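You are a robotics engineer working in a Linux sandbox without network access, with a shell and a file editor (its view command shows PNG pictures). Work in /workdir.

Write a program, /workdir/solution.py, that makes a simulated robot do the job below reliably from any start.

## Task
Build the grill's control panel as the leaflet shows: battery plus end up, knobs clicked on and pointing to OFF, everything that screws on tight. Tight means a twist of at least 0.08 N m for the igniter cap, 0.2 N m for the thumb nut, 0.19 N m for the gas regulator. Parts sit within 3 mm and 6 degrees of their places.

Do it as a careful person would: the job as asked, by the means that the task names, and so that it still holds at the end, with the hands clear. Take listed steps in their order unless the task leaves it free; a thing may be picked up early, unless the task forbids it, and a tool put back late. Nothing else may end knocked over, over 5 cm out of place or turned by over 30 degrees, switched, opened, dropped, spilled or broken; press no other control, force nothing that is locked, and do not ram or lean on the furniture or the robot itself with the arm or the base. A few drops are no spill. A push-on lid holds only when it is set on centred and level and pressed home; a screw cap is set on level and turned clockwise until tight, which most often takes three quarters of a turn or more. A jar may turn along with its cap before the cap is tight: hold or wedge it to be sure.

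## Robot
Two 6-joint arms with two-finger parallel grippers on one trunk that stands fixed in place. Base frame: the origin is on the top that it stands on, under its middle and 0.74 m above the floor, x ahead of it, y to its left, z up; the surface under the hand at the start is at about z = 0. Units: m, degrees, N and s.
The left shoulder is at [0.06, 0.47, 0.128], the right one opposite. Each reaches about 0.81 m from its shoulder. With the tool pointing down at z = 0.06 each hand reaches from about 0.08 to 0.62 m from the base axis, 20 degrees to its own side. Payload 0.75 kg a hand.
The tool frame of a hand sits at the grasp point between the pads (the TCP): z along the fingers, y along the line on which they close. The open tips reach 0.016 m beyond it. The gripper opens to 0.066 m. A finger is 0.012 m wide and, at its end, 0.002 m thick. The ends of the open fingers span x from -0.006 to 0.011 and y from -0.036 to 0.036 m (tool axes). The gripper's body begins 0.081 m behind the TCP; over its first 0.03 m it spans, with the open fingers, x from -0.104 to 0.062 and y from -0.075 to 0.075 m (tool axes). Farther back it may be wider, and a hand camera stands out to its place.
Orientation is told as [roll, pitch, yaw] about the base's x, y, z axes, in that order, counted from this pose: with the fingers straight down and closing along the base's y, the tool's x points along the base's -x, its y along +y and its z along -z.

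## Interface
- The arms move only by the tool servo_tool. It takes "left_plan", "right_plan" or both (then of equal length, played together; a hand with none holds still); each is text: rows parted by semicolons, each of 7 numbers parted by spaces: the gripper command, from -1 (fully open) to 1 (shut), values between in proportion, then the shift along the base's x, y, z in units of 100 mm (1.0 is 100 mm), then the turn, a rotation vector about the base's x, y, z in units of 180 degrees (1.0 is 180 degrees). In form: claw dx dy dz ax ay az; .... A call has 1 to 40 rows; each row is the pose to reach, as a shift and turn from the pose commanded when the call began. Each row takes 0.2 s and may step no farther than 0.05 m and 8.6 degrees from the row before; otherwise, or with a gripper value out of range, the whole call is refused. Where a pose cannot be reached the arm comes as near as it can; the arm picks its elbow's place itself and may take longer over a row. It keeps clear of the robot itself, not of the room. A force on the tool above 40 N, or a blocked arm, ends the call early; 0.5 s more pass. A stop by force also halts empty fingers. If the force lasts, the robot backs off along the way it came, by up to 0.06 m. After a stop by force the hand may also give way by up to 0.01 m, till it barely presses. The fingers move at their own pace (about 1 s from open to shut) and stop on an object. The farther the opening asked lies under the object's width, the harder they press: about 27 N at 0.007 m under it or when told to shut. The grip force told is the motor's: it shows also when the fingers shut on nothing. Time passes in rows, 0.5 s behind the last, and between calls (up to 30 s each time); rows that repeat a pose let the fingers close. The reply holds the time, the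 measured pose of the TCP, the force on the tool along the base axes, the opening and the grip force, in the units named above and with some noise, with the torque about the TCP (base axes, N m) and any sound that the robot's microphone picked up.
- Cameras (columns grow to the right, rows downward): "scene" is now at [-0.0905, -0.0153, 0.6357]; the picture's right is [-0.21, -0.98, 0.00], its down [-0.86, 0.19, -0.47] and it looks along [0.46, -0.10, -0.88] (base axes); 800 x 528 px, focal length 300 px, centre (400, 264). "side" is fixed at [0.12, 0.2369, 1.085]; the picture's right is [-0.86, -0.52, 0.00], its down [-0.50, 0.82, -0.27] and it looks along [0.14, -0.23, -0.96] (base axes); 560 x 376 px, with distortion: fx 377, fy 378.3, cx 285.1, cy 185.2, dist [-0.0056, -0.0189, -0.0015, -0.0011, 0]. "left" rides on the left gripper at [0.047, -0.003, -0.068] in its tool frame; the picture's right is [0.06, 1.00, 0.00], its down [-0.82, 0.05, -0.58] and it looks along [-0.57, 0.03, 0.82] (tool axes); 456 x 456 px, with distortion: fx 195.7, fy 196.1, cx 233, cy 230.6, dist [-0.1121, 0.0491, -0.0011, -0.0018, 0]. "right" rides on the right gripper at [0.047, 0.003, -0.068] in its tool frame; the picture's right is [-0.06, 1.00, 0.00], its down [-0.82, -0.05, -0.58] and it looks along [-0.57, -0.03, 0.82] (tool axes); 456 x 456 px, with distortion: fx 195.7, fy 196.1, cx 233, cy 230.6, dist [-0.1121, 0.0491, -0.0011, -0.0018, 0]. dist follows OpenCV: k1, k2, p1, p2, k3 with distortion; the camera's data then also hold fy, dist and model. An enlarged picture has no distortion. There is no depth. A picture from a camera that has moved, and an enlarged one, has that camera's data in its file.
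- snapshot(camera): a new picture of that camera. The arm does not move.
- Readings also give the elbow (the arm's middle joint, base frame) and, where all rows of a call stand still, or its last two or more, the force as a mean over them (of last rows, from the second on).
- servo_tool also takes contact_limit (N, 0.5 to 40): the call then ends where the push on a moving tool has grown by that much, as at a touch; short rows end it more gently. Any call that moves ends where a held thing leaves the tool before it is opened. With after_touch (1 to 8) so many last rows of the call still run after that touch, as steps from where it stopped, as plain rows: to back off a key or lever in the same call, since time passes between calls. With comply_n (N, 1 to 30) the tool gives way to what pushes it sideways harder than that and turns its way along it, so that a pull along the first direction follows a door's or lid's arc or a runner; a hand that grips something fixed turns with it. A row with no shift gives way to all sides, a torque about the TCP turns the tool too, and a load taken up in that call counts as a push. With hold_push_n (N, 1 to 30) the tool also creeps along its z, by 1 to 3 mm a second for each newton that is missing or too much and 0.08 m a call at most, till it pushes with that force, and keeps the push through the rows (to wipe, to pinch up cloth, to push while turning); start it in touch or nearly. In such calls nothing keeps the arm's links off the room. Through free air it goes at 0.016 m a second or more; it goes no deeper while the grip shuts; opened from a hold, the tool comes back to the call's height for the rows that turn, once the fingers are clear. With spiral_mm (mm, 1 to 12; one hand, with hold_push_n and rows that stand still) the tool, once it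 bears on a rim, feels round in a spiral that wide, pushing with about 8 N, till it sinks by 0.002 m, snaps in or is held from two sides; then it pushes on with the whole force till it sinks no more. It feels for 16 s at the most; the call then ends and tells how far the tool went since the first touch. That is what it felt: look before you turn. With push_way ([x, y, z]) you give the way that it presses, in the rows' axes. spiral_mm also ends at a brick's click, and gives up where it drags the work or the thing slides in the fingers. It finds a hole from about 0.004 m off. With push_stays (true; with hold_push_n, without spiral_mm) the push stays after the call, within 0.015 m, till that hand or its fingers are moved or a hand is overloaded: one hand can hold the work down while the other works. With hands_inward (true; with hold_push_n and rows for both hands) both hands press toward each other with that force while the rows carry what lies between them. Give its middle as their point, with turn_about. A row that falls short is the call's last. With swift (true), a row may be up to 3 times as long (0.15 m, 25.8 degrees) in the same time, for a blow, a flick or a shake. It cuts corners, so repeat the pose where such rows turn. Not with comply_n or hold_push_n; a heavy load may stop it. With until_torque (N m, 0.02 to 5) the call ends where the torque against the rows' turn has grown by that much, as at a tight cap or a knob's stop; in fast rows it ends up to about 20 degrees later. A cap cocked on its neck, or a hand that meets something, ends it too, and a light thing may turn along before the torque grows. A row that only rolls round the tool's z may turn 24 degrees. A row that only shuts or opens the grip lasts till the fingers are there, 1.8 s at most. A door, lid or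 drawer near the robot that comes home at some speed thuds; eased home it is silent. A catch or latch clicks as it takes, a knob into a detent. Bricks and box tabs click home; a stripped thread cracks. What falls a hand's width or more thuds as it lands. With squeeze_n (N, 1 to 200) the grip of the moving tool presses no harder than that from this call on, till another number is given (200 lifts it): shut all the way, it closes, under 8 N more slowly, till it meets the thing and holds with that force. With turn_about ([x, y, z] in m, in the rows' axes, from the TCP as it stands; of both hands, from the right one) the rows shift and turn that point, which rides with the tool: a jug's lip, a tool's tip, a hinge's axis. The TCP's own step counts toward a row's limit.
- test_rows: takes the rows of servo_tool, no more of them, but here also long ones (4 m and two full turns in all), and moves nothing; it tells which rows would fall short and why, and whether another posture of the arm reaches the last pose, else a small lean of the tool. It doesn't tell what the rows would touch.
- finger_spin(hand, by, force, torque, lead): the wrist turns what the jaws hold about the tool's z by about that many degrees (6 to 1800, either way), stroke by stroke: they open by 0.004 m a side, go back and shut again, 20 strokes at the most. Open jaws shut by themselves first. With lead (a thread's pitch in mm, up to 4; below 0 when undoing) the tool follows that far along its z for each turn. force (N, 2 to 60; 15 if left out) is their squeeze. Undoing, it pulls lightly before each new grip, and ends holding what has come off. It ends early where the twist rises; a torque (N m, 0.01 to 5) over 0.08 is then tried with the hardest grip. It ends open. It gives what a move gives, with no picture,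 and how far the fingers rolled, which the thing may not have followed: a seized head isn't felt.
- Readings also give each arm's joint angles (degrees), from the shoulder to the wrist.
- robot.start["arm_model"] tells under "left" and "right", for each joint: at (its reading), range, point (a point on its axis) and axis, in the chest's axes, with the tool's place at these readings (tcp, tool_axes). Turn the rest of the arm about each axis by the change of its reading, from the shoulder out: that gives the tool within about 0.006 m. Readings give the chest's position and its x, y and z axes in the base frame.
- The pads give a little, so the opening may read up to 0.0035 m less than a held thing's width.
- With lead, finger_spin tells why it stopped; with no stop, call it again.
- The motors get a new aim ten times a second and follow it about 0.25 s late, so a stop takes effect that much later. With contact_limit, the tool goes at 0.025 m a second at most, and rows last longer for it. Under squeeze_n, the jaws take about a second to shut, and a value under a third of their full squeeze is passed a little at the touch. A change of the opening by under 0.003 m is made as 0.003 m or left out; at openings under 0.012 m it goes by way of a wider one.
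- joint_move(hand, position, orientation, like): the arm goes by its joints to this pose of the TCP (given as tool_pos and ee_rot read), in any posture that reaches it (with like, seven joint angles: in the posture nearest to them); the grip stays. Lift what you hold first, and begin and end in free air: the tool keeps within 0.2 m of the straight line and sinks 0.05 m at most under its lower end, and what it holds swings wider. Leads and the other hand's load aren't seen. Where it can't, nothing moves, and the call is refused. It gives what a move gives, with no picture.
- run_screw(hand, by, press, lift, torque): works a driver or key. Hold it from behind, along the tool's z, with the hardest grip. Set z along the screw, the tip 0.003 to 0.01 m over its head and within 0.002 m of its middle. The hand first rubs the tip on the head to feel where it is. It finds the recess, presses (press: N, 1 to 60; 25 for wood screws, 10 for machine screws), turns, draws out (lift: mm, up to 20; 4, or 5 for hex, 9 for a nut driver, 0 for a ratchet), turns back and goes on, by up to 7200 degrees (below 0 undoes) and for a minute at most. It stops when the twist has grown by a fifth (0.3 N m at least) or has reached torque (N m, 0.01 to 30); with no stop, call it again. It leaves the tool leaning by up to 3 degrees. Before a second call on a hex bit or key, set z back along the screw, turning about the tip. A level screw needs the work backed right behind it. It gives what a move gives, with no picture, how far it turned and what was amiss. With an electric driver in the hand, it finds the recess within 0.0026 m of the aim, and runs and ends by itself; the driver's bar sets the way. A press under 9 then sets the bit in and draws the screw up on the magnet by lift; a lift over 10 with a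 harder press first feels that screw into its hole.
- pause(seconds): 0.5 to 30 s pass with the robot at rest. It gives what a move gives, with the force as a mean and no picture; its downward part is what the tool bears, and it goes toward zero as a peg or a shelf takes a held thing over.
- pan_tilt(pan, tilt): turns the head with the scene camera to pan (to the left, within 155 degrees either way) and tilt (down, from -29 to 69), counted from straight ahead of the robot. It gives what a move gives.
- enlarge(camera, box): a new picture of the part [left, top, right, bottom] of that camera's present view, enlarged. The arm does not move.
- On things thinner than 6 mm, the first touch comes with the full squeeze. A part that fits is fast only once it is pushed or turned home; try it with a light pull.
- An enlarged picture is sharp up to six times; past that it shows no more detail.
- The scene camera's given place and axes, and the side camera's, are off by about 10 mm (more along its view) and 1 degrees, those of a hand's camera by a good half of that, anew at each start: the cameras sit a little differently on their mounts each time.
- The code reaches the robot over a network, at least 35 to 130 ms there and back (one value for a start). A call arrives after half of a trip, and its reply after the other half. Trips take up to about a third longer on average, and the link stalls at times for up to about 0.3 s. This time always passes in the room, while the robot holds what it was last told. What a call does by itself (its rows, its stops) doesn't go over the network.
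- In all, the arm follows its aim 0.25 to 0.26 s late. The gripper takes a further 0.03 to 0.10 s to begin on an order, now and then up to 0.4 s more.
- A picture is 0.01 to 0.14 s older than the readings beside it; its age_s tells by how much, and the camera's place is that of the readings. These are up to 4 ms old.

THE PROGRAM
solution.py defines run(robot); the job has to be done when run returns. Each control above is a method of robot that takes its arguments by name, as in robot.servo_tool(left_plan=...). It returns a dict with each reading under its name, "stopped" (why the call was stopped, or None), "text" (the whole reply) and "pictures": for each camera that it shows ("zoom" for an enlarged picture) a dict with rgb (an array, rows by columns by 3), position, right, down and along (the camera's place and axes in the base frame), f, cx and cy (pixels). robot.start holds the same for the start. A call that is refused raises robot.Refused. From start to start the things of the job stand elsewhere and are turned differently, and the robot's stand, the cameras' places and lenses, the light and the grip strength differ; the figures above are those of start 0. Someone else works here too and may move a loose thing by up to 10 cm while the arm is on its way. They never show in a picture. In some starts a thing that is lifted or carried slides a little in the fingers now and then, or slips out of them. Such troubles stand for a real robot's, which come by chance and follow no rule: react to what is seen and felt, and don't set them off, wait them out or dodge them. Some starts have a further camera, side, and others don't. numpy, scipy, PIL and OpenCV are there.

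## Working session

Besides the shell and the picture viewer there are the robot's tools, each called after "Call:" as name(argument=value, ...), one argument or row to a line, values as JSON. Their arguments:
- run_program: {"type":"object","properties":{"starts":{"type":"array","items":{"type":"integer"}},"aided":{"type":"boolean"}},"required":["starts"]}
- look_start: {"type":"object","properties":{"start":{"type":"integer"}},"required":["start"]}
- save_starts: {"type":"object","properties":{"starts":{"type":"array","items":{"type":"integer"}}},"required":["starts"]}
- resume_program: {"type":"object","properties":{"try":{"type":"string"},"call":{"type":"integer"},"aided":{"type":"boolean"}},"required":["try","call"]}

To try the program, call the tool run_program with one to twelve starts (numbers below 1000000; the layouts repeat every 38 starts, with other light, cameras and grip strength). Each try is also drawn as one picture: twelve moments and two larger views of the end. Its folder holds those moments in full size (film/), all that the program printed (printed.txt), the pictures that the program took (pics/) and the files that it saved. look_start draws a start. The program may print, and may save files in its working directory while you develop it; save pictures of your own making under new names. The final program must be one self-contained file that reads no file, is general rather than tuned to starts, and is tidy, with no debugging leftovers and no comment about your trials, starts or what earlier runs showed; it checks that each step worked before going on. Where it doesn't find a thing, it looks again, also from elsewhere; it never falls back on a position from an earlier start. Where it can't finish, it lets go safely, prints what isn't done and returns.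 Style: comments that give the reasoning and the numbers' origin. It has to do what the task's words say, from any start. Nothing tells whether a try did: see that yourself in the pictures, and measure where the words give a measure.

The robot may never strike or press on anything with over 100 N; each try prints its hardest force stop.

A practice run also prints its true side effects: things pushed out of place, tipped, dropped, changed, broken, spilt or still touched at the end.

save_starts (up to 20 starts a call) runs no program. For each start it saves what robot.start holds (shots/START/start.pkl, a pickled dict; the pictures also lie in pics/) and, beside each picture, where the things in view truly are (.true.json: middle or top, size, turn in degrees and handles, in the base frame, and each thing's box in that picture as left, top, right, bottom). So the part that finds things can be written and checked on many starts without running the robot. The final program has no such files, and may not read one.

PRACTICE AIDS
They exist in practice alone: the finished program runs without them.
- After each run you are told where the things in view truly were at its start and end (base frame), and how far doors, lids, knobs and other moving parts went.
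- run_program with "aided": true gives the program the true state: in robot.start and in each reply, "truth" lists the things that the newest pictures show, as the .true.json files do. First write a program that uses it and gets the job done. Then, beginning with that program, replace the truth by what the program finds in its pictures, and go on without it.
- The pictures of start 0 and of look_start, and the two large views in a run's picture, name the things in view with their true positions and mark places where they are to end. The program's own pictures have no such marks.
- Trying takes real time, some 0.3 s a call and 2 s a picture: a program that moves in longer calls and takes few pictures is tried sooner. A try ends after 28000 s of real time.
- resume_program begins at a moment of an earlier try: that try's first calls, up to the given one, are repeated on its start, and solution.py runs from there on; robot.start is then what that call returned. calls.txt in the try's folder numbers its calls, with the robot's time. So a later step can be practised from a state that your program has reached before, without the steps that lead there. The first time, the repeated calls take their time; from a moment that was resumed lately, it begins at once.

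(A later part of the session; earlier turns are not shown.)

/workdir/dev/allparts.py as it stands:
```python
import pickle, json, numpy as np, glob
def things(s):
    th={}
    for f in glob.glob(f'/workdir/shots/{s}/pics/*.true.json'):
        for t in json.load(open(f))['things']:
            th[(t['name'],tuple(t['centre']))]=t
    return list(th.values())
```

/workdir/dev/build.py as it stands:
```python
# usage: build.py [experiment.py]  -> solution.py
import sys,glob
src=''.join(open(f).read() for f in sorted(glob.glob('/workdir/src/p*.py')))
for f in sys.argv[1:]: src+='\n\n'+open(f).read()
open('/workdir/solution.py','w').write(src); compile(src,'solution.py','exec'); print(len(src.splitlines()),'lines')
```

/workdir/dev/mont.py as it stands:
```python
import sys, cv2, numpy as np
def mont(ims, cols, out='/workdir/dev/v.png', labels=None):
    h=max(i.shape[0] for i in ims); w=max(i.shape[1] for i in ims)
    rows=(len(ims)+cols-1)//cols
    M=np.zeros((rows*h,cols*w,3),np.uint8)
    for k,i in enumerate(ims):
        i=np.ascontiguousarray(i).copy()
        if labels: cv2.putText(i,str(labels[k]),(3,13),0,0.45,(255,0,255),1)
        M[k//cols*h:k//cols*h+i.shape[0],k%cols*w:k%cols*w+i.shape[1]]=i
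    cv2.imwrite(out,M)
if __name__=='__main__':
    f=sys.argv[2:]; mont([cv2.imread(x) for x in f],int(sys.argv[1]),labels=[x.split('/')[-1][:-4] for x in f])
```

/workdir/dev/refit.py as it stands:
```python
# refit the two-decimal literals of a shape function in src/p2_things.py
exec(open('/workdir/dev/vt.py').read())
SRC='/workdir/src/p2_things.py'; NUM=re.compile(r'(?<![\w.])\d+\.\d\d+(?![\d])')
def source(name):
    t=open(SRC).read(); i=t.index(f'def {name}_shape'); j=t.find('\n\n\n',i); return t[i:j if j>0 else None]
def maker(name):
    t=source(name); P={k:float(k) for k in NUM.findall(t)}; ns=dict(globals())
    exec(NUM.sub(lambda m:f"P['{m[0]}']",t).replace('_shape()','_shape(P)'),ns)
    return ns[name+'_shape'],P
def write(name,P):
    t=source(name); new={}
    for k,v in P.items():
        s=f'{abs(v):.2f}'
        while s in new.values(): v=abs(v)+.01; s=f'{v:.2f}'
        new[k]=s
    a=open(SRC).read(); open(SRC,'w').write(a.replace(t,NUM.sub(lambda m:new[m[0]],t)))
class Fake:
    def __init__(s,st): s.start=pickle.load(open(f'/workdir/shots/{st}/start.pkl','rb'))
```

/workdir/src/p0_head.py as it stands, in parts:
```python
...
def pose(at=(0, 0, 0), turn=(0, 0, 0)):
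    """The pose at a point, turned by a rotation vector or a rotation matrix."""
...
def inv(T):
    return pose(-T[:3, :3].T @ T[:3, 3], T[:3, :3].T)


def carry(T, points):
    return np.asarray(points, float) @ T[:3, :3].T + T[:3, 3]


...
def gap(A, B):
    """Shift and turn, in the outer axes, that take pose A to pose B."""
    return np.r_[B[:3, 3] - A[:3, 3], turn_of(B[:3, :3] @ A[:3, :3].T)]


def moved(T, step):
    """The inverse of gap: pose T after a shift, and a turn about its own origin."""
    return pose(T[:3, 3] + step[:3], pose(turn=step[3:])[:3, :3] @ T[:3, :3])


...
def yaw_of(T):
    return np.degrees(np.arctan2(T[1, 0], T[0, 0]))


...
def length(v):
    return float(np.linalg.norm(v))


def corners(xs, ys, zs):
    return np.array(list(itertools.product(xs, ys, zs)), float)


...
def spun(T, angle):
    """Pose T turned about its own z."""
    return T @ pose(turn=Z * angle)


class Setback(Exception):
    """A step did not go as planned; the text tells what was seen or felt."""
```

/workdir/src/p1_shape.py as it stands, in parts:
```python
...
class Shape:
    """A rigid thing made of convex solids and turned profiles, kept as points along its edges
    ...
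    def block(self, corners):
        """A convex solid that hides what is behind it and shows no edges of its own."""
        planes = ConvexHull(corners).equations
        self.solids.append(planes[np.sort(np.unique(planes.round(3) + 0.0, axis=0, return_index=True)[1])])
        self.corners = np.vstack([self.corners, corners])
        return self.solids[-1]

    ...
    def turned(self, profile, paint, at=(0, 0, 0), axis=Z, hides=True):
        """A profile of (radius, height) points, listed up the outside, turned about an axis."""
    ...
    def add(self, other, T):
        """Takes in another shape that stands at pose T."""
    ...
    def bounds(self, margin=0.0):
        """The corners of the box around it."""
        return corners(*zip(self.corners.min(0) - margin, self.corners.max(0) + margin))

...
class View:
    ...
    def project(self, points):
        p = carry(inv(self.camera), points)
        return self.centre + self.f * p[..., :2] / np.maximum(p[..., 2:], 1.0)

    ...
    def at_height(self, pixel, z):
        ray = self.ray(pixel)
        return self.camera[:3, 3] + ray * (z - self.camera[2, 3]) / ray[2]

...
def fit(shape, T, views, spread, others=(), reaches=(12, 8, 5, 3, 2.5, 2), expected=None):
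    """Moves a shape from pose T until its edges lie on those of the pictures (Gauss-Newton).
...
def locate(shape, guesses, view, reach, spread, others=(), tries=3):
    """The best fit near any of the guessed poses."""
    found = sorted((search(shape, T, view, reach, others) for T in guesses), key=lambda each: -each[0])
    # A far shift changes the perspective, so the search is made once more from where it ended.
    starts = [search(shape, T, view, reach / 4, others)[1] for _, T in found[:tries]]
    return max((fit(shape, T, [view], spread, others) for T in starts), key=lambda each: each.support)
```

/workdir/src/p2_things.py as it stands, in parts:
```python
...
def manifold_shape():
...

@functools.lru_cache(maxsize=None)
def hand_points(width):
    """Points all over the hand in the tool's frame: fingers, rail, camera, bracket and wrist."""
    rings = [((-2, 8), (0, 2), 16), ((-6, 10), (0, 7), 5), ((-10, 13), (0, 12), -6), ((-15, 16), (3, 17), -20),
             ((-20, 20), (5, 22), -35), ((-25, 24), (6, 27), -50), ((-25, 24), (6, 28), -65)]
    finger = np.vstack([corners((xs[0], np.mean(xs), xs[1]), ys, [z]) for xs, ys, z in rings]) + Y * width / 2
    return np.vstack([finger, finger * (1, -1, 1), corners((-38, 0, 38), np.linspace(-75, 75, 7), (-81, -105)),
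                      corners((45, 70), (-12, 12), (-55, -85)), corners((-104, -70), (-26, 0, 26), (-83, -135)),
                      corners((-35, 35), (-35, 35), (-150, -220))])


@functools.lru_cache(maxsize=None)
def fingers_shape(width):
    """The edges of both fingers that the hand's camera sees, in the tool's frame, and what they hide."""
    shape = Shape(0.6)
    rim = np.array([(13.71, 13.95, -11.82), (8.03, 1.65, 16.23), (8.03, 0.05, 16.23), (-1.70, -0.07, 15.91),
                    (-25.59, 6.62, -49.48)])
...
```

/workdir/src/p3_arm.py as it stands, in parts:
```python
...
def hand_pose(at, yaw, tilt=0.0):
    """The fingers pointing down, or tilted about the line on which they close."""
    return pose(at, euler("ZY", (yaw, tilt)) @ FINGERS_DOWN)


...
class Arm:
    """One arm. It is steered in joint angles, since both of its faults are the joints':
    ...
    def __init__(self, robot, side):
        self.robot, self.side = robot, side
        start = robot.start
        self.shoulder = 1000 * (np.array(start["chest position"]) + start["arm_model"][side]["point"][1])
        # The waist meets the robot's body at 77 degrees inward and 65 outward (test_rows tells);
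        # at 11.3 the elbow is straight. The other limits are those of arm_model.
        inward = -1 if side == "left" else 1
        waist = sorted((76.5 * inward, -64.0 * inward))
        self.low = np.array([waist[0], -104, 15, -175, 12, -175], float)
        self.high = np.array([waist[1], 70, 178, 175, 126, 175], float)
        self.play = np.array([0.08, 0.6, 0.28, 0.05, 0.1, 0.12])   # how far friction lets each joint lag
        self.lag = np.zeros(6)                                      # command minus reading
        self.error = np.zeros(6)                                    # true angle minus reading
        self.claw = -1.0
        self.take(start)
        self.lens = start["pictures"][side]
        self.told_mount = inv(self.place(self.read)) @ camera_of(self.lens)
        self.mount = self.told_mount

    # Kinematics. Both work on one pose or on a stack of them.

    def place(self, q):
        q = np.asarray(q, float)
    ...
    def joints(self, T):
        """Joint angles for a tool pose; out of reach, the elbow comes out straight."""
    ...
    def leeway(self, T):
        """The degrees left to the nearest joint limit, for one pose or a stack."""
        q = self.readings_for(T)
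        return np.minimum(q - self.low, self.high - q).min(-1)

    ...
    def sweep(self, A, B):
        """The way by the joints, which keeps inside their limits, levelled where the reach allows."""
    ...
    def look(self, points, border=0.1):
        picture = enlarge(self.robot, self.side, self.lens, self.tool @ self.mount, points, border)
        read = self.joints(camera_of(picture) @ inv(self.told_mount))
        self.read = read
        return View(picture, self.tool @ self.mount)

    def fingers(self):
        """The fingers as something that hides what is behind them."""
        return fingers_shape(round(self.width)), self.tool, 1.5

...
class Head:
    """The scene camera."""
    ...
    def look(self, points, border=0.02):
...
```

View /workdir/dev/v.png

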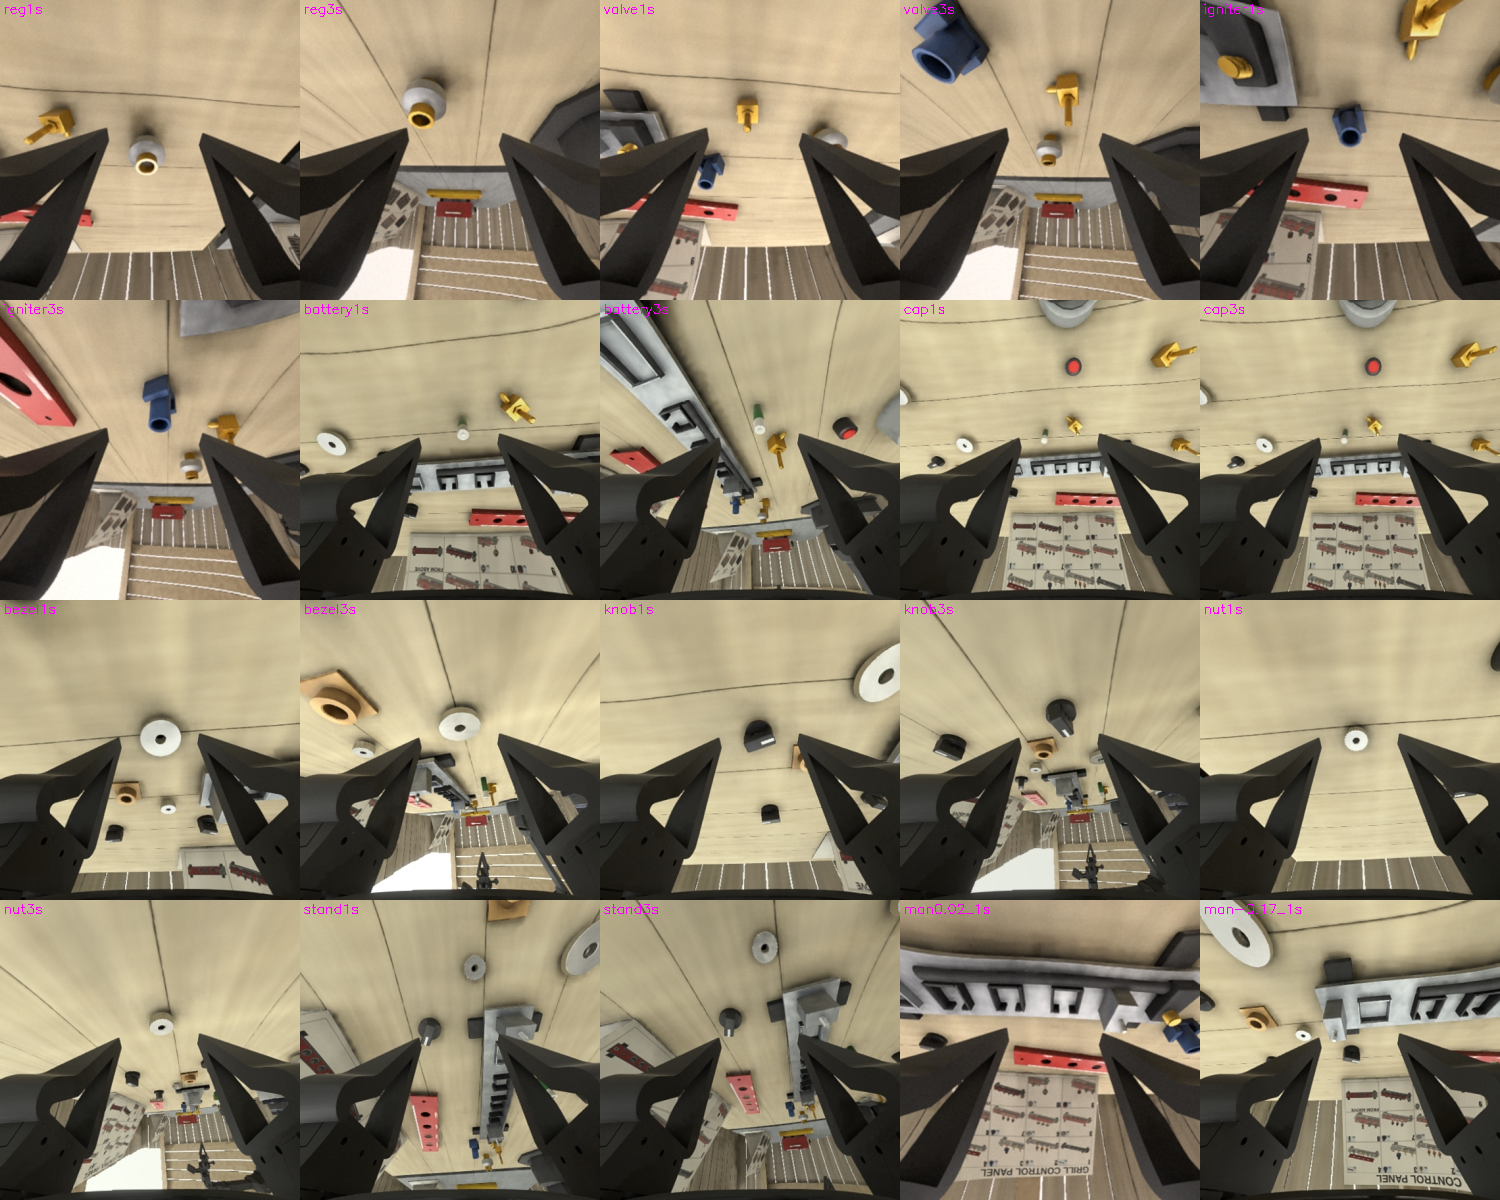

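```bash
cd /workdir && python3 - <<'E'
import re
s=open('src/p2_things.py').read()
i=s.index('@functools.lru_cache(maxsize=None)\ndef hand_points'); j=s.index('@functools.lru_cache(maxsize=None)\ndef fingers_shape')
s=s[:i]+'''@functools.lru_cache(maxsize=None)
def hand_shape(width):
    """The room that the hand takes up, in the tool's frame: fingers, rail, camera, bracket and wrist."""
    shape = Shape()
    rings = [((-2, 8), (0, 2), 16), ((-10, 14), (0, 12), -6), ((-25, 24), (6, 27), -50), ((-25, 24), (6, 28), -81)]
    rings = [corners(xs, ys, [z]) + Y * width / 2 for xs, ys, z in rings]
    for side in (-1, 1):
        shape.block(np.vstack(rings[:2]) * (1, side, 1))
        shape.block(np.vstack(rings[1:]) * (1, side, 1))
    for spans in [((-38, 38), (-75, 75), (-81, -111)), ((45, 70), (-14, 14), (-55, -111)),
                  ((-104, 0), (-26, 26), (-83, -135)), ((-40, 40), (-40, 40), (-111, -235))]:
        shape.block(corners(*spans))
    return shape


'''+s[j:]
open('src/p2_things.py','w').write(s)
E
cat > src/p4_bench.py <<'E'


# ---------------------------------------------------------------------------------------------
# The bench: where the manifold is, and how far the arms and cameras are off
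# ---------------------------------------------------------------------------------------------

# How far each joint may read off: these make up the 2 to 6 degrees that the tool is said to be off.
JOINT_SPREAD = np.array([1.0, 0.7, 0.8, 2.2, 1.5, 3.0])
MANIFOLD = manifold_shape()


class Bench:
    def __init__(self, robot):
        self.robot = robot
        self.arms = [Arm(robot, side) for side in ("left", "right")]
        self.head = Head(robot)
        self.random = np.random.default_rng(0)
        self.manifold = None

    def park(self, arm):
        arm.run(arm.sweep(arm.tool, arm.rest))

    def spot_manifold(self):
        """Finds the manifold in a wide picture, however it is turned."""
        view = self.head.look(corners((150, 520), (-380, 420), [0]))
        guesses = [pose((330, y, 0), Z * yaw) for y in (-120, 20, 160) for yaw in range(0, 360, 3)]
        rough = locate(MANIFOLD, guesses, view, 130, (20, 20, 10, 1, 1, 5), tries=5)
        view = self.head.look(carry(rough.T, MANIFOLD.bounds(25)))
        found = locate(MANIFOLD, [spun(rough.T, yaw) for yaw in (-2, 0, 2)], view, 25, (20, 20, 10, 1, 1, 5))
        self.dbg = (rough.support, found.support)
        if found.support < 0.45:
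            raise Setback("the manifold is not to be seen")
        # The camera's height is off, the table's is not: slide the manifold along the line of sight onto it.
        self.manifold = pose(view.at_height(view.project(found.T[:3, 3]), 0), Z * yaw_of(found.T))
        return view, found.T

    def viewpoints(self, arm):
        """Four poses well above the manifold that see much of it and differ in every joint."""
        along = carry(self.manifold, corners(np.linspace(-200, 200, 11), [0], [30]))
        chosen = []
        for wanted in [(0, 0, 190), (75, 20, 150), (-75, -10, 150), (0, -20, 140)]:
            roll, tilt, height = wanted
            options = []
            for x, y in itertools.product(range(-180, 181, 45), range(-120, 61, 30)):
                at = carry(self.manifold, (x, y, height))
                T = hand_pose(at, roll + yaw_of(self.manifold) + 90, tilt)
                if arm.leeway(T) > 8 and length((at - arm.shoulder)[:2]) > 260:
                    p = carry(inv(T @ arm.mount), along)
                    u, v = p[:, 0] / p[:, 2], p[:, 1] / p[:, 2]
                    seen = (p[:, 2] > 0) & (np.abs(u) < 0.9) & (v > -0.9) & ((v < -0.2) | (np.abs(u) < 0.3))
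                    options.append(((seen / p[:, 2]).sum(), T))
            chosen += [max(options, key=lambda each: each[0])[1]] if options else []
        return chosen

    def calibrate(self):
        """Solves for both arms' joint errors and the manifold's place, from its pose in several pictures."""
        for arm in self.arms:
            self.park(arm)
            arm.find_camera()
        head_view, in_head_view = self.spot_manifold()
        spotted, sights = self.manifold, []
        spread = np.r_[JOINT_SPREAD, JOINT_SPREAD, 15, 15, 1.5]
        state, covariance = np.zeros(15), np.diag(spread ** 2)

        def manifold_at(x):
            return moved(spotted, np.r_[x[12:14], 0, 0, 0, x[14]])

        def camera_at(x, k, read):
            return self.arms[k].place(read + x[6 * k:6 * k + 6]) @ self.arms[k].mount

        def misses(x):
            # A sight is good to about 1 mm and a third of a degree.
            return np.concatenate([x / spread] + [
                gap(manifold_at(x) @ near, camera_at(x, k, read) @ seen @ near) * np.repeat((1, 3), 3)
                for k, read, seen, near in sights])

        self.log = []
        for k, arm in enumerate(self.arms):
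            count = len(sights)
            for T in self.viewpoints(arm):
                arm.run(arm.sweep(arm.tool, T))
                view = arm.look(carry(self.manifold, MANIFOLD.bounds(10)))
                guesses = [view.camera @ inv(camera_at(x, k, arm.read)) @ manifold_at(x)
                           for x in self.random.multivariate_normal(state, covariance, 40)]
                found = locate(MANIFOLD, guesses, view, 30, (15, 15, 15, 5, 5, 5), [arm.fingers()], tries=4)
                self.log.append(round(found.support, 2))
                if found.support < 0.55:
                    continue
                near = pose((np.clip(carry(inv(found.T), view.camera[:3, 3])[0], -150, 150), 0, 30))
                sights.append((k, arm.read, inv(view.camera) @ found.T, near))
                solved = least_squares(misses, state, loss="soft_l1", f_scale=2)
                state, covariance = solved.x, np.linalg.inv(solved.jac.T @ solved.jac)
                self.manifold = manifold_at(state)
                self.arms[0].error, self.arms[1].error = state[:6], state[6:12]
            self.park(arm)
            if len(sights) < count + 2:
                raise Setback(f"the {arm.side} camera does not show the manifold clearly")
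        self.rms = solved.fun[15:].reshape(-1, 6).std(0)
        self.head.find_camera(head_view, MANIFOLD, self.manifold, in_head_view)
E
python3 - <<'E'
s=open('/workdir/src/p3_arm.py').read()
s=s.replace('''        self.mount = self.told_mount

''','''        self.mount = self.told_mount
        # At rest the arm points a little outward, where it hides nothing from the head's camera.
        self.rest = hand_pose((self.shoulder + (256, -45 * inward, 0)) * (1, 1, 0) + 260 * Z, -10 * inward)

''',1)
s+='''
    def find_camera(self, view, shape, known, seen):
        """Finds how the camera truly sits, from a thing at a known pose that a view showed at another."""
        from_camera = Shape().add(shape, inv(view.camera) @ known)
        found = fit(from_camera, seen @ inv(known) @ view.camera, [view], (10, 10, 10, 1, 1, 1), expected=view.camera)
        self.mount = self.mount @ inv(found.T) @ view.camera
'''
open('/workdir/src/p3_arm.py','w').write(s)
E
cat > dev/e_survey.py <<'E'
import pickle,time
def keep(v): return dict(rgb=v.rgb,f=v.f,cx=v.centre[0]+.5,cy=v.centre[1]+.5,camera=v.camera)
def run(robot):
    np.set_printoptions(precision=1,suppress=True,linewidth=150)
    b=Bench(robot); t0=time.process_time()
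    try: b.calibrate()
    finally: print(np.round(getattr(b,'dbg',0),2).tolist(),getattr(b,'log',0))
    truth={(t['name'],tuple(t['centre'])):t for t in robot.start['truth']}
    for t in robot.snapshot(camera='scene')['truth']: truth[(t['name'],tuple(t['centre']))]=t
    m=[t for t in truth.values() if t['name']=='gas manifold'][0]
    print('err',b.manifold[:2,3]-np.array(m['centre'][:2])*1000,round(yaw_of(b.manifold)-m['yaw'],1),'rms',b.rms,'head',gap(pose(),b.head.mount),round(time.process_time()-t0))
    tiles=[keep(b.head.look(corners((x,x+330),(y,y+330),[0]),0)) for y in(-660,-330,0,330) for x in(-20,300)]
    board=keep(b.head.look(carry(b.manifold,corners((-260,260),(200,400),(0,300)))))
    zooms=[(t,keep(b.head.look(np.array(t['centre'])*1000+corners(*[(-35,35)]*3)*(5 if t['name']=='front panel' else 1),0))) for t in truth.values() if t['name']!='gas manifold']
    pickle.dump(dict(M=b.manifold,tiles=tiles,board=board,zooms=zooms,err=[a.error for a in b.arms]),open('data.pkl','wb'))
E
python3 dev/build.py dev/e_survey.py && cat > dev/t11.py <<'E'
exec(open('/workdir/dev/refit.py').read())
from allparts import things
for s in (0,5,6):
    b=Bench(Fake(s)); m=[t for t in things(s) if t['name']=='gas manifold'][0]
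    b.manifold=pose((m['centre'][0]*1000,m['centre'][1]*1000,0),Z*m['yaw'])
    for a in b.arms: print(s,a.side,b.manifold[:2,3],[np.round(a.joints(T)).astype(int).tolist() for T in b.viewpoints(a)],a.leeway(a.rest))
E
python3 dev/t11.py
```

```text
906 lines
0 left [334. -22.] [[-56, 44, 29, 0, 107, -58], [-58, 46, 36, -14, 84, -135], [-59, 6, 98, -3, 66, 15], [-66, 28, 68, 19, 76, -71]] 30.563867251275596
0 right [334. -22.] [[61, 33, 49, 0, 98, 59], [58, 29, 65, -7, 105, -19], [61, 44, 37, -7, 106, 133], [63, 20, 82, -19, 69, 66]] 30.563867251275596
5 left [350.  79.] [[-48, 38, 39, 0, 102, -46], [-54, 34, 57, -16, 77, -125], [-44, -6, 113, -6, 65, 35], [-53, 6, 103, 18, 60, -58]] 30.54491262110851
5 right [350.  79.] [[58, 46, 25, 0, 109, 60], [60, 46, 36, -5, 118, -14], [63, 46, 33, -7, 108, 139], [67, 45, 40, -19, 88, 68]] 30.54491262110851
6 left [290.  -5.] [[-67, 34, 46, 0, 99, -67], [-64, 47, 33, -13, 85, -139], [-62, 0, 106, -2, 64, 14], [-67, 13, 92, 20, 68, -74]] 30.582822026319022
6 right [290.  -5.] [[67, 32, 51, 0, 97, 67], [64, 28, 67, -4, 104, -12], [63, 49, 28, -7, 110, 136], [67, 12, 94, -20, 67, 73]] 30.582822026319022
```

Call:
run_program(
  starts=[0,1,2,3,4,5,6,7],
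  aided=true,
)

```text
start 0: the program ran to its end; ended at 75 s after 74 calls; force stops 0; side effects: none; picture: runs/014_start0/film.png
truly, at the start (base frame, m): gas manifold middle [0.334, -0.022, 0.036], turned -88.0 degrees; gas valve middle [0.107, 0.174, 0.031], turned -41.0 degrees; knob bezel middle [0.062, 0.322, 0.007], turned -112.0 degrees; gas valve middle [0.218, 0.005, 0.031], turned 135.0 degrees; knob bezel middle [0.258, -0.274, 0.007], turned 110.0 degrees; gas valve middle [0.296, 0.287, 0.031], turned -85.0 degrees; knob bezel middle [0.128, -0.364, 0.007], turned 174.0 degrees; spark igniter middle [0.379, 0.234, 0.026], turned 108.0 degrees; igniter battery middle [0.239, -0.059, 0.025], turned 58.0 degrees; front panel middle [0.515, 0.11, 0.007], turned 82.0 degrees; burner knob middle [0.451, -0.195, 0.013], turned -26.0 degrees; burner knob middle [0.473, -0.383, 0.013], turned -172.0 degrees; burner knob middle [0.311, -0.393, 0.013], turned 17.0 degrees; thumb nut middle [0.385, -0.269, 0.008], turned 143.0 degrees; thumb nut middle [0.381, -0.533, 0.008], turned 136.0 degrees; igniter cap middle [0.108, 0.005, 0.015], turned -161.0 degrees
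truly, at the end (base frame, m): gas manifold middle [0.334, -0.022, 0.036], turned -88.0 degrees; gas valve middle [0.107, 0.174, 0.031], turned -41.0 degrees; knob bezel middle [0.062, 0.322, 0.007], turned -112.0 degrees; gas valve middle [0.218, 0.005, 0.031], turned 135.0 degrees; knob bezel middle [0.258, -0.274, 0.007], turned 110.0 degrees; gas valve middle [0.296, 0.287, 0.031], turned -85.0 degrees; knob bezel middle [0.128, -0.363, 0.007], turned 174.0 degrees; spark igniter middle [0.379, 0.234, 0.026], turned 108.0 degrees; igniter battery middle [0.239, -0.059, 0.025], turned 58.0 degrees; front panel middle [0.515, 0.11, 0.007], turned 82.0 degrees; burner knob middle [0.451, -0.195, 0.013], turned -26.0 degrees; burner knob middle [0.473, -0.383, 0.013], turned -172.0 degrees; burner knob middle [0.311, -0.393, 0.013], turned 17.0 degrees; thumb nut middle [0.385, -0.269, 0.008], turned 143.0 degrees; thumb nut middle [0.381, -0.533, 0.008], turned 136.0 degrees; igniter cap middle [0.108, 0.005, 0.015], turned -161.0 degrees
[0.86, 0.88] [0.85, 0.84, 0.86, 0.73, 0.86, 0.87, 0.85, 0.81]
err [-3.8 -1.8] -0.4 rms [0.6 0.4 0.4 0.4 0.6 0.2] head [-6.6  3.9 20.2  1.2 -0.  -0.2] 7

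start 1: the program ran to its end; ended at 65 s after 67 calls; force stops 0; side effects: none; picture: runs/014_start1/film.png
truly, at the start (base frame, m): gas manifold middle [0.333, -0.084, 0.036], turned -92.0 degrees; gas valve middle [0.248, 0.221, 0.031], turned -92.0 degrees; knob bezel middle [0.266, 0.383, 0.007], turned 21.0 degrees; gas valve middle [0.486, 0.2, 0.031], turned -30.0 degrees; knob bezel middle [0.378, 0.167, 0.007], turned 20.0 degrees; gas valve middle [0.223, 0.131, 0.031], turned -148.0 degrees; knob bezel middle [0.084, -0.059, 0.007], turned -33.0 degrees; spark igniter middle [0.106, 0.194, 0.026], turned -73.0 degrees; igniter battery middle [0.184, -0.09, 0.025], turned -98.0 degrees; front panel middle [0.462, -0.027, 0.007], turned -89.0 degrees; burner knob middle [0.31, -0.396, 0.013], turned 44.0 degrees; burner knob middle [0.475, -0.429, 0.013], turned -109.0 degrees; burner knob middle [0.259, -0.456, 0.013], turned -9.0 degrees; thumb nut middle [0.538, -0.078, 0.008], turned -33.0 degrees; thumb nut middle [0.16, 0.006, 0.008], turned -49.0 degrees; igniter cap middle [0.175, -0.342, 0.015], turned -43.0 degrees
truly, at the end (base frame, m): gas manifold middle [0.333, -0.084, 0.036], turned -92.0 degrees; gas valve middle [0.248, 0.221, 0.031], turned -92.0 degrees; knob bezel middle [0.266, 0.383, 0.007], turned 21.0 degrees; gas valve middle [0.486, 0.2, 0.031], turned -30.0 degrees; knob bezel middle [0.378, 0.167, 0.007], turned 20.0 degrees; gas valve middle [0.223, 0.131, 0.031], turned -148.0 degrees; knob bezel middle [0.084, -0.059, 0.007], turned -33.0 degrees; spark igniter middle [0.106, 0.194, 0.026], turned -73.0 degrees; igniter battery middle [0.184, -0.09, 0.025], turned -98.0 degrees; front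 panel middle [0.462, -0.027, 0.007], turned -89.0 degrees; burner knob middle [0.31, -0.396, 0.013], turned 44.0 degrees; burner knob middle [0.475, -0.429, 0.013], turned -109.0 degrees; burner knob middle [0.259, -0.456, 0.013], turned -9.0 degrees; thumb nut middle [0.538, -0.078, 0.008], turned -33.0 degrees; thumb nut middle [0.16, 0.006, 0.008], turned -49.0 degrees; igniter cap middle [0.175, -0.342, 0.015], turned -43.0 degrees
[0.88, 0.9] [0.83, 0.85, 0.87, 0.78, 0.88, 0.84, 0.88, 0.8]
err [0.3 1.1] -0.4 rms [0.5 0.4 0.5 0.6 0.6 0.3] head [-7.6 -2.1  8.7  0.6  0.4 -0.5] 7

start 2: the program ran to its end; ended at 75 s after 79 calls; force stops 0; side effects: none; picture: runs/014_start2/film.png
truly, at the start (base frame, m): gas manifold middle [0.325, -0.086, 0.036], turned -91.0 degrees; gas valve middle [0.078, 0.336, 0.031], turned 116.0 degrees; knob bezel middle [0.096, -0.022, 0.007], turned 15.0 degrees; gas valve middle [0.161, 0.149, 0.031], turned 119.0 degrees; knob bezel middle [0.232, 0.199, 0.007], turned -96.0 degrees; gas valve middle [0.523, 0.284, 0.031], turned 3.0 degrees; knob bezel middle [0.446, 0.171, 0.007], turned 143.0 degrees; spark igniter middle [0.297, 0.41, 0.026], turned -59.0 degrees; igniter battery middle [0.216, -0.348, 0.025], turned -132.0 degrees; front panel middle [0.473, -0.08, 0.007], turned -90.0 degrees; burner knob middle [0.215, -0.115, 0.013], turned 35.0 degrees; burner knob middle [0.149, -0.203, 0.013], turned -117.0 degrees; burner knob middle [0.284, -0.453, 0.013], turned 72.0 degrees; thumb nut middle [0.093, -0.254, 0.008], turned 114.0 degrees; thumb nut middle [0.202, 0.007, 0.008], turned 78.0 degrees; igniter cap middle [0.461, -0.408, 0.015], turned -48.0 degrees
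truly, at the end (base frame, m): gas manifold middle [0.325, -0.086, 0.036], turned -91.0 degrees; gas valve middle [0.078, 0.336, 0.031], turned 116.0 degrees; knob bezel middle [0.096, -0.022, 0.007], turned 15.0 degrees; gas valve middle [0.161, 0.149, 0.031], turned 119.0 degrees; knob bezel middle [0.232, 0.199, 0.007], turned -96.0 degrees; gas valve middle [0.523, 0.284, 0.031], turned 3.0 degrees; knob bezel middle [0.446, 0.171, 0.007], turned 143.0 degrees; spark igniter middle [0.297, 0.41, 0.026], turned -59.0 degrees; igniter battery middle [0.216, -0.348, 0.025], turned -132.0 degrees; front panel middle [0.473, -0.08, 0.007], turned -90.0 degrees; burner knob middle [0.215, -0.115, 0.013], turned 35.0 degrees; burner knob middle [0.149, -0.203, 0.013], turned -117.0 degrees; burner knob middle [0.284, -0.453, 0.013], turned 72.0 degrees; thumb nut middle [0.093, -0.254, 0.008], turned 114.0 degrees; thumb nut middle [0.202, 0.007, 0.008], turned 78.0 degrees; igniter cap middle [0.461, -0.408, 0.015], turned -48.0 degrees
[0.89, 0.89] [0.8, 0.84, 0.86, 0.75, 0.89, 0.84, 0.88, 0.75]
err [-4.7 -1. ] 0.1 rms [0.4 1.3 0.7 0.3 0.7 0.4] head [-4.9 11.7  9.5  0.3 -0.2 -0.2] 7

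start 3: the program ran to its end; ended at 69 s after 71 calls; force stops 0; side effects: none; picture: runs/014_start3/film.png
truly, at the start (base frame, m): gas manifold middle [0.356, 0.017, 0.036], turned -92.0 degrees; gas valve middle [0.462, 0.356, 0.031], turned -64.0 degrees; knob bezel middle [0.195, 0.364, 0.007], turned -90.0 degrees; gas valve middle [0.253, 0.406, 0.031], turned 177.0 degrees; knob bezel middle [0.194, -0.053, 0.007], turned -28.0 degrees; gas valve middle [0.198, 0.529, 0.031], turned -8.0 degrees; knob bezel middle [0.184, 0.035, 0.007], turned -104.0 degrees; spark igniter middle [0.367, 0.265, 0.026], turned 153.0 degrees; igniter battery middle [0.287, -0.251, 0.025], turned 104.0 degrees; front panel middle [0.519, -0.158, 0.007], turned -87.0 degrees; burner knob middle [0.096, -0.24, 0.013], turned 3.0 degrees; burner knob middle [0.329, -0.308, 0.013], turned -169.0 degrees; burner knob middle [0.217, -0.199, 0.013], turned 52.0 degrees; thumb nut middle [0.451, -0.125, 0.008], turned -169.0 degrees; thumb nut middle [0.295, -0.428, 0.008], turned 138.0 degrees; igniter cap middle [0.228, -0.267, 0.015], turned 134.0 degrees
truly, at the end (base frame, m): gas manifold middle [0.356, 0.017, 0.036], turned -92.0 degrees; gas valve middle [0.462, 0.356, 0.031], turned -64.0 degrees; knob bezel middle [0.195, 0.364, 0.007], turned -90.0 degrees; gas valve middle [0.253, 0.406, 0.031], turned 177.0 degrees; knob bezel middle [0.194, -0.053, 0.007], turned -28.0 degrees; knob bezel middle [0.184, 0.035, 0.007], turned -104.0 degrees; spark igniter middle [0.367, 0.265, 0.026], turned 153.0 degrees; igniter battery middle [0.287, -0.251, 0.025], turned 104.0 degrees; front panel middle [0.519, -0.158, 0.007], turned -87.0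 degrees; burner knob middle [0.096, -0.24, 0.013], turned 3.0 degrees; burner knob middle [0.329, -0.308, 0.013], turned -169.0 degrees; burner knob middle [0.217, -0.199, 0.013], turned 52.0 degrees; thumb nut middle [0.451, -0.125, 0.008], turned -169.0 degrees; thumb nut middle [0.295, -0.428, 0.008], turned 138.0 degrees; igniter cap middle [0.228, -0.267, 0.015], turned 134.0 degrees; gas regulator middle [0.521, 0.129, 0.027], turned -11.0 degrees
[0.84, 0.9] [0.83, 0.84, 0.9, 0.72, 0.85, 0.85, 0.79, 0.74]
err [3.9 0.5] 0.8 rms [0.3 0.8 0.5 0.9 0.8 0.2] head [-0.4 -2.5 20.  -0.9 -0.   0.9] 7

start 4: the program ran to its end; ended at 72 s after 73 calls; force stops 0; side effects: none; picture: runs/014_start4/film.png
truly, at the start (base frame, m): gas manifold middle [0.293, 0.135, 0.036], turned -90.0 degrees; gas valve middle [0.491, 0.391, 0.031], turned 4.0 degrees; knob bezel middle [0.179, 0.236, 0.007], turned 101.0 degrees; gas valve middle [0.278, 0.497, 0.031], turned -80.0 degrees; knob bezel middle [0.161, 0.142, 0.007], turned 154.0 degrees; gas valve middle [0.43, 0.568, 0.031], turned 7.0 degrees; knob bezel middle [0.016, 0.158, 0.007], turned 92.0 degrees; spark igniter middle [0.244, 0.411, 0.026], turned -46.0 degrees; igniter battery middle [0.171, -0.008, 0.025], turned -39.0 degrees; front panel middle [0.452, 0.188, 0.007], turned -85.0 degrees; burner knob middle [0.389, -0.195, 0.013], turned -119.0 degrees; burner knob middle [0.109, 0.021, 0.013], turned 152.0 degrees; burner knob middle [0.145, -0.188, 0.013], turned -4.0 degrees; thumb nut middle [0.16, 0.292, 0.008], turned -73.0 degrees; thumb nut middle [0.075, -0.222, 0.008], turned -159.0 degrees; igniter cap middle [0.172, -0.055, 0.015], turned -10.0 degrees
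truly, at the end (base frame, m): gas manifold middle [0.293, 0.135, 0.036], turned -90.0 degrees; gas valve middle [0.491, 0.391, 0.031], turned 4.0 degrees; knob bezel middle [0.179, 0.236, 0.007], turned 101.0 degrees; gas valve middle [0.278, 0.497, 0.031], turned -80.0 degrees; knob bezel middle [0.161, 0.142, 0.007], turned 154.0 degrees; gas valve middle [0.43, 0.568, 0.031], turned 7.0 degrees; knob bezel middle [0.016, 0.158, 0.007], turned 92.0 degrees; spark igniter middle [0.244, 0.411, 0.026], turned -46.0 degrees; igniter battery middle [0.171, -0.008, 0.025], turned -39.0 degrees; front panel middle [0.452, 0.188, 0.007], turned -85.0 degrees; burner knob middle [0.389, -0.195, 0.013], turned -119.0 degrees; burner knob middle [0.109, 0.021, 0.013], turned 152.0 degrees; burner knob middle [0.145, -0.188, 0.013], turned -4.0 degrees; thumb nut middle [0.16, 0.292, 0.008], turned -73.0 degrees; thumb nut middle [0.075, -0.222, 0.008], turned -159.0 degrees; igniter cap middle [0.172, -0.055, 0.015], turned -10.0 degrees
[0.87, 0.86] [0.87, 0.85, 0.91, 0.8, 0.81, 0.86, 0.85, 0.73]
err [-1.7 -5. ] -1.0 rms [0.3 0.4 0.5 0.8 1.  0.3] head [ 1.1 -4.6 12.2 -1.5  0.8  0.8] 7

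start 5: the program ran to its end; ended at 64 s after 65 calls; force stops 0; side effects: none; picture: runs/014_start5/film.png
truly, at the start (base frame, m): gas manifold middle [0.35, 0.079, 0.036], turned -92.0 degrees; gas valve middle [0.176, 0.22, 0.031], turned -115.0 degrees; knob bezel middle [0.22, -0.111, 0.007], turned 99.0 degrees; gas valve middle [0.197, 0.05, 0.031], turned 165.0 degrees; knob bezel middle [0.172, 0.148, 0.007], turned -61.0 degrees; gas valve middle [0.392, 0.316, 0.031], turned -65.0 degrees; knob bezel middle [0.117, 0.067, 0.007], turned 122.0 degrees; spark igniter middle [0.132, 0.316, 0.026], turned 162.0 degrees; igniter battery middle [0.282, -0.179, 0.025], turned -113.0 degrees; front panel middle [0.491, 0.131, 0.007], turned 87.0 degrees; burner knob middle [0.331, -0.364, 0.013], turned 169.0 degrees; burner knob middle [0.527, -0.41, 0.013], turned 115.0 degrees; burner knob middle [0.204, -0.393, 0.013], turned 10.0 degrees; thumb nut middle [0.46, -0.368, 0.008], turned -167.0 degrees; thumb nut middle [0.19, -0.227, 0.008], turned -157.0 degrees; igniter cap middle [0.462, -0.168, 0.015], turned 149.0 degrees
truly, at the end (base frame, m): gas manifold middle [0.35, 0.079, 0.036], turned -92.0 degrees; gas valve middle [0.176, 0.22, 0.031], turned -115.0 degrees; knob bezel middle [0.22, -0.111, 0.007], turned 99.0 degrees; gas valve middle [0.197, 0.05, 0.031], turned 165.0 degrees; knob bezel middle [0.172, 0.148, 0.007], turned -61.0 degrees; gas valve middle [0.392, 0.316, 0.031], turned -65.0 degrees; knob bezel middle [0.117, 0.067, 0.007], turned 122.0 degrees; spark igniter middle [0.132, 0.316, 0.026], turned 162.0 degrees; igniter battery middle [0.282, -0.179, 0.025], turned -113.0 degrees; front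 panel middle [0.491, 0.131, 0.007], turned 87.0 degrees; burner knob middle [0.331, -0.364, 0.013], turned 169.0 degrees; burner knob middle [0.527, -0.41, 0.013], turned 115.0 degrees; burner knob middle [0.204, -0.393, 0.013], turned 10.0 degrees; thumb nut middle [0.46, -0.368, 0.008], turned -167.0 degrees; thumb nut middle [0.19, -0.227, 0.008], turned -157.0 degrees; igniter cap middle [0.462, -0.168, 0.015], turned 149.0 degrees
[0.85, 0.88] [0.84, 0.86, 0.89, 0.75, 0.82, 0.87, 0.84, 0.74]
err [-0.4 -5.1] -0.5 rms [0.3 0.7 0.8 0.4 0.7 0.2] head [-4.5  5.7  6.9  0.1 -0.7  0.3] 7

start 6: the program ran to its end; ended at 72 s after 71 calls; force stops 0; side effects: none; picture: runs/014_start6/film.png
truly, at the start (base frame, m): gas manifold middle [0.29, -0.005, 0.036], turned -90.0 degrees; gas valve middle [0.206, 0.434, 0.031], turned -73.0 degrees; knob bezel middle [0.296, 0.383, 0.007], turned 20.0 degrees; gas valve middle [0.331, 0.253, 0.031], turned -71.0 degrees; knob bezel middle [0.188, 0.063, 0.007], turned 165.0 degrees; gas valve middle [0.503, 0.224, 0.031], turned 128.0 degrees; knob bezel middle [0.173, -0.072, 0.007], turned 175.0 degrees; spark igniter middle [0.09, 0.169, 0.026], turned -75.0 degrees; igniter battery middle [0.089, 0.02, 0.025], turned 95.0 degrees; front panel middle [0.438, -0.002, 0.007], turned 107.0 degrees; burner knob middle [0.042, -0.22, 0.013], turned -51.0 degrees; burner knob middle [0.325, -0.394, 0.013], turned 15.0 degrees; burner knob middle [0.215, -0.255, 0.013], turned -74.0 degrees; thumb nut middle [0.419, -0.341, 0.008], turned 44.0 degrees; thumb nut middle [0.041, 0.1, 0.008], turned 145.0 degrees; igniter cap middle [0.154, -0.25, 0.015], turned 17.0 degrees
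truly, at the end (base frame, m): gas manifold middle [0.29, -0.005, 0.036], turned -90.0 degrees; gas valve middle [0.206, 0.434, 0.031], turned -73.0 degrees; knob bezel middle [0.296, 0.383, 0.007], turned 20.0 degrees; gas valve middle [0.331, 0.253, 0.031], turned -71.0 degrees; knob bezel middle [0.188, 0.063, 0.007], turned 165.0 degrees; gas valve middle [0.503, 0.224, 0.031], turned 128.0 degrees; knob bezel middle [0.173, -0.072, 0.007], turned 175.0 degrees; spark igniter middle [0.09, 0.169, 0.026], turned -75.0 degrees; igniter battery middle [0.089, 0.02, 0.025], turned 95.0 degrees; front panel middle [0.438, -0.002, 0.007], turned 107.0 degrees; burner knob middle [0.042, -0.22, 0.013], turned -51.0 degrees; burner knob middle [0.325, -0.394, 0.013], turned 15.0 degrees; burner knob middle [0.215, -0.255, 0.013], turned -74.0 degrees; thumb nut middle [0.419, -0.341, 0.008], turned 44.0 degrees; thumb nut middle [0.041, 0.1, 0.008], turned 145.0 degrees; igniter cap middle [0.154, -0.25, 0.015], turned 17.0 degrees
[0.83, 0.88] [0.86, 0.86, 0.88, 0.88, 0.86, 0.86, 0.85, 0.71]
err [ 2.7 -2.1] -0.2 rms [0.6 0.9 0.6 0.7 1.1 0.5] head [  9.4 -10.1  -5.8   0.1   0.7  -0.2] 7

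start 7: the program ran to its end; ended at 79 s after 75 calls; force stops 0; side effects: none; picture: runs/014_start7/film.png
truly, at the start (base frame, m): gas manifold middle [0.34, 0.045, 0.036], turned -90.0 degrees; gas valve middle [0.243, 0.338, 0.031], turned 112.0 degrees; knob bezel middle [0.187, 0.106, 0.007], turned -48.0 degrees; gas valve middle [0.089, 0.301, 0.031], turned 127.0 degrees; knob bezel middle [0.224, -0.049, 0.007], turned 163.0 degrees; gas valve middle [0.246, 0.024, 0.031], turned 105.0 degrees; knob bezel middle [0.102, -0.01, 0.007], turned 92.0 degrees; spark igniter middle [0.31, 0.3, 0.026], turned 174.0 degrees; igniter battery middle [0.423, -0.176, 0.025], turned 167.0 degrees; front panel middle [0.507, 0.147, 0.007], turned -95.0 degrees; burner knob middle [0.249, -0.263, 0.013], turned 153.0 degrees; burner knob middle [0.168, -0.146, 0.013], turned -123.0 degrees; burner knob middle [0.412, -0.227, 0.013], turned -76.0 degrees; thumb nut middle [0.241, 0.172, 0.008], turned -92.0 degrees; thumb nut middle [0.16, 0.004, 0.008], turned 107.0 degrees; igniter cap middle [0.359, -0.362, 0.015], turned 132.0 degrees
truly, at the end (base frame, m): gas manifold middle [0.34, 0.045, 0.036], turned -90.0 degrees; gas valve middle [0.243, 0.338, 0.031], turned 112.0 degrees; knob bezel middle [0.187, 0.106, 0.007], turned -48.0 degrees; gas valve middle [0.089, 0.301, 0.031], turned 127.0 degrees; knob bezel middle [0.224, -0.049, 0.007], turned 163.0 degrees; gas valve middle [0.246, 0.024, 0.031], turned 105.0 degrees; knob bezel middle [0.102, -0.01, 0.007], turned 92.0 degrees; spark igniter middle [0.31, 0.3, 0.026], turned 174.0 degrees; igniter battery middle [0.423, -0.176, 0.025], turned 167.0 degrees; front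 panel middle [0.507, 0.147, 0.007], turned -95.0 degrees; burner knob middle [0.249, -0.263, 0.013], turned 153.0 degrees; burner knob middle [0.168, -0.146, 0.013], turned -123.0 degrees; burner knob middle [0.412, -0.227, 0.013], turned -76.0 degrees; thumb nut middle [0.241, 0.172, 0.008], turned -92.0 degrees; thumb nut middle [0.16, 0.004, 0.008], turned 107.0 degrees; igniter cap middle [0.359, -0.362, 0.015], turned 132.0 degrees
[0.85, 0.88] [0.88, 0.85, 0.88, 0.86, 0.83, 0.83, 0.82, 0.78]
err [ 0.4 -2.9] 0.4 rms [0.4 0.7 0.5 0.4 0.5 0.3] head [ -4.6 -12.7   1.4   0.5  -0.5   0.2] 7
```

```bash
cd /workdir
python3 - <<'E'
import pickle,sys,cv2
sys.path.insert(0,'dev')
from mont import mont
ims=[]
d=pickle.load(open('runs/014_start3/data.pkl','rb'))
ims+=[t['rgb'][...,::-1] for t in d['tiles']]; print([round(t['f']) for t in d['tiles']],d['tiles'][0]['rgb'].shape)
for s in (0,3,4,6):
    ims.append(pickle.load(open(f'runs/014_start{s}/data.pkl','rb'))['board']['rgb'][...,::-1])
mont([cv2.resize(i,(500,330),interpolation=cv2.INTER_AREA) for i in ims],3)
E
```

```text
[1176, 1425, 926, 1284, 838, 1176, 1138, 1419] (528, 800, 3)
```

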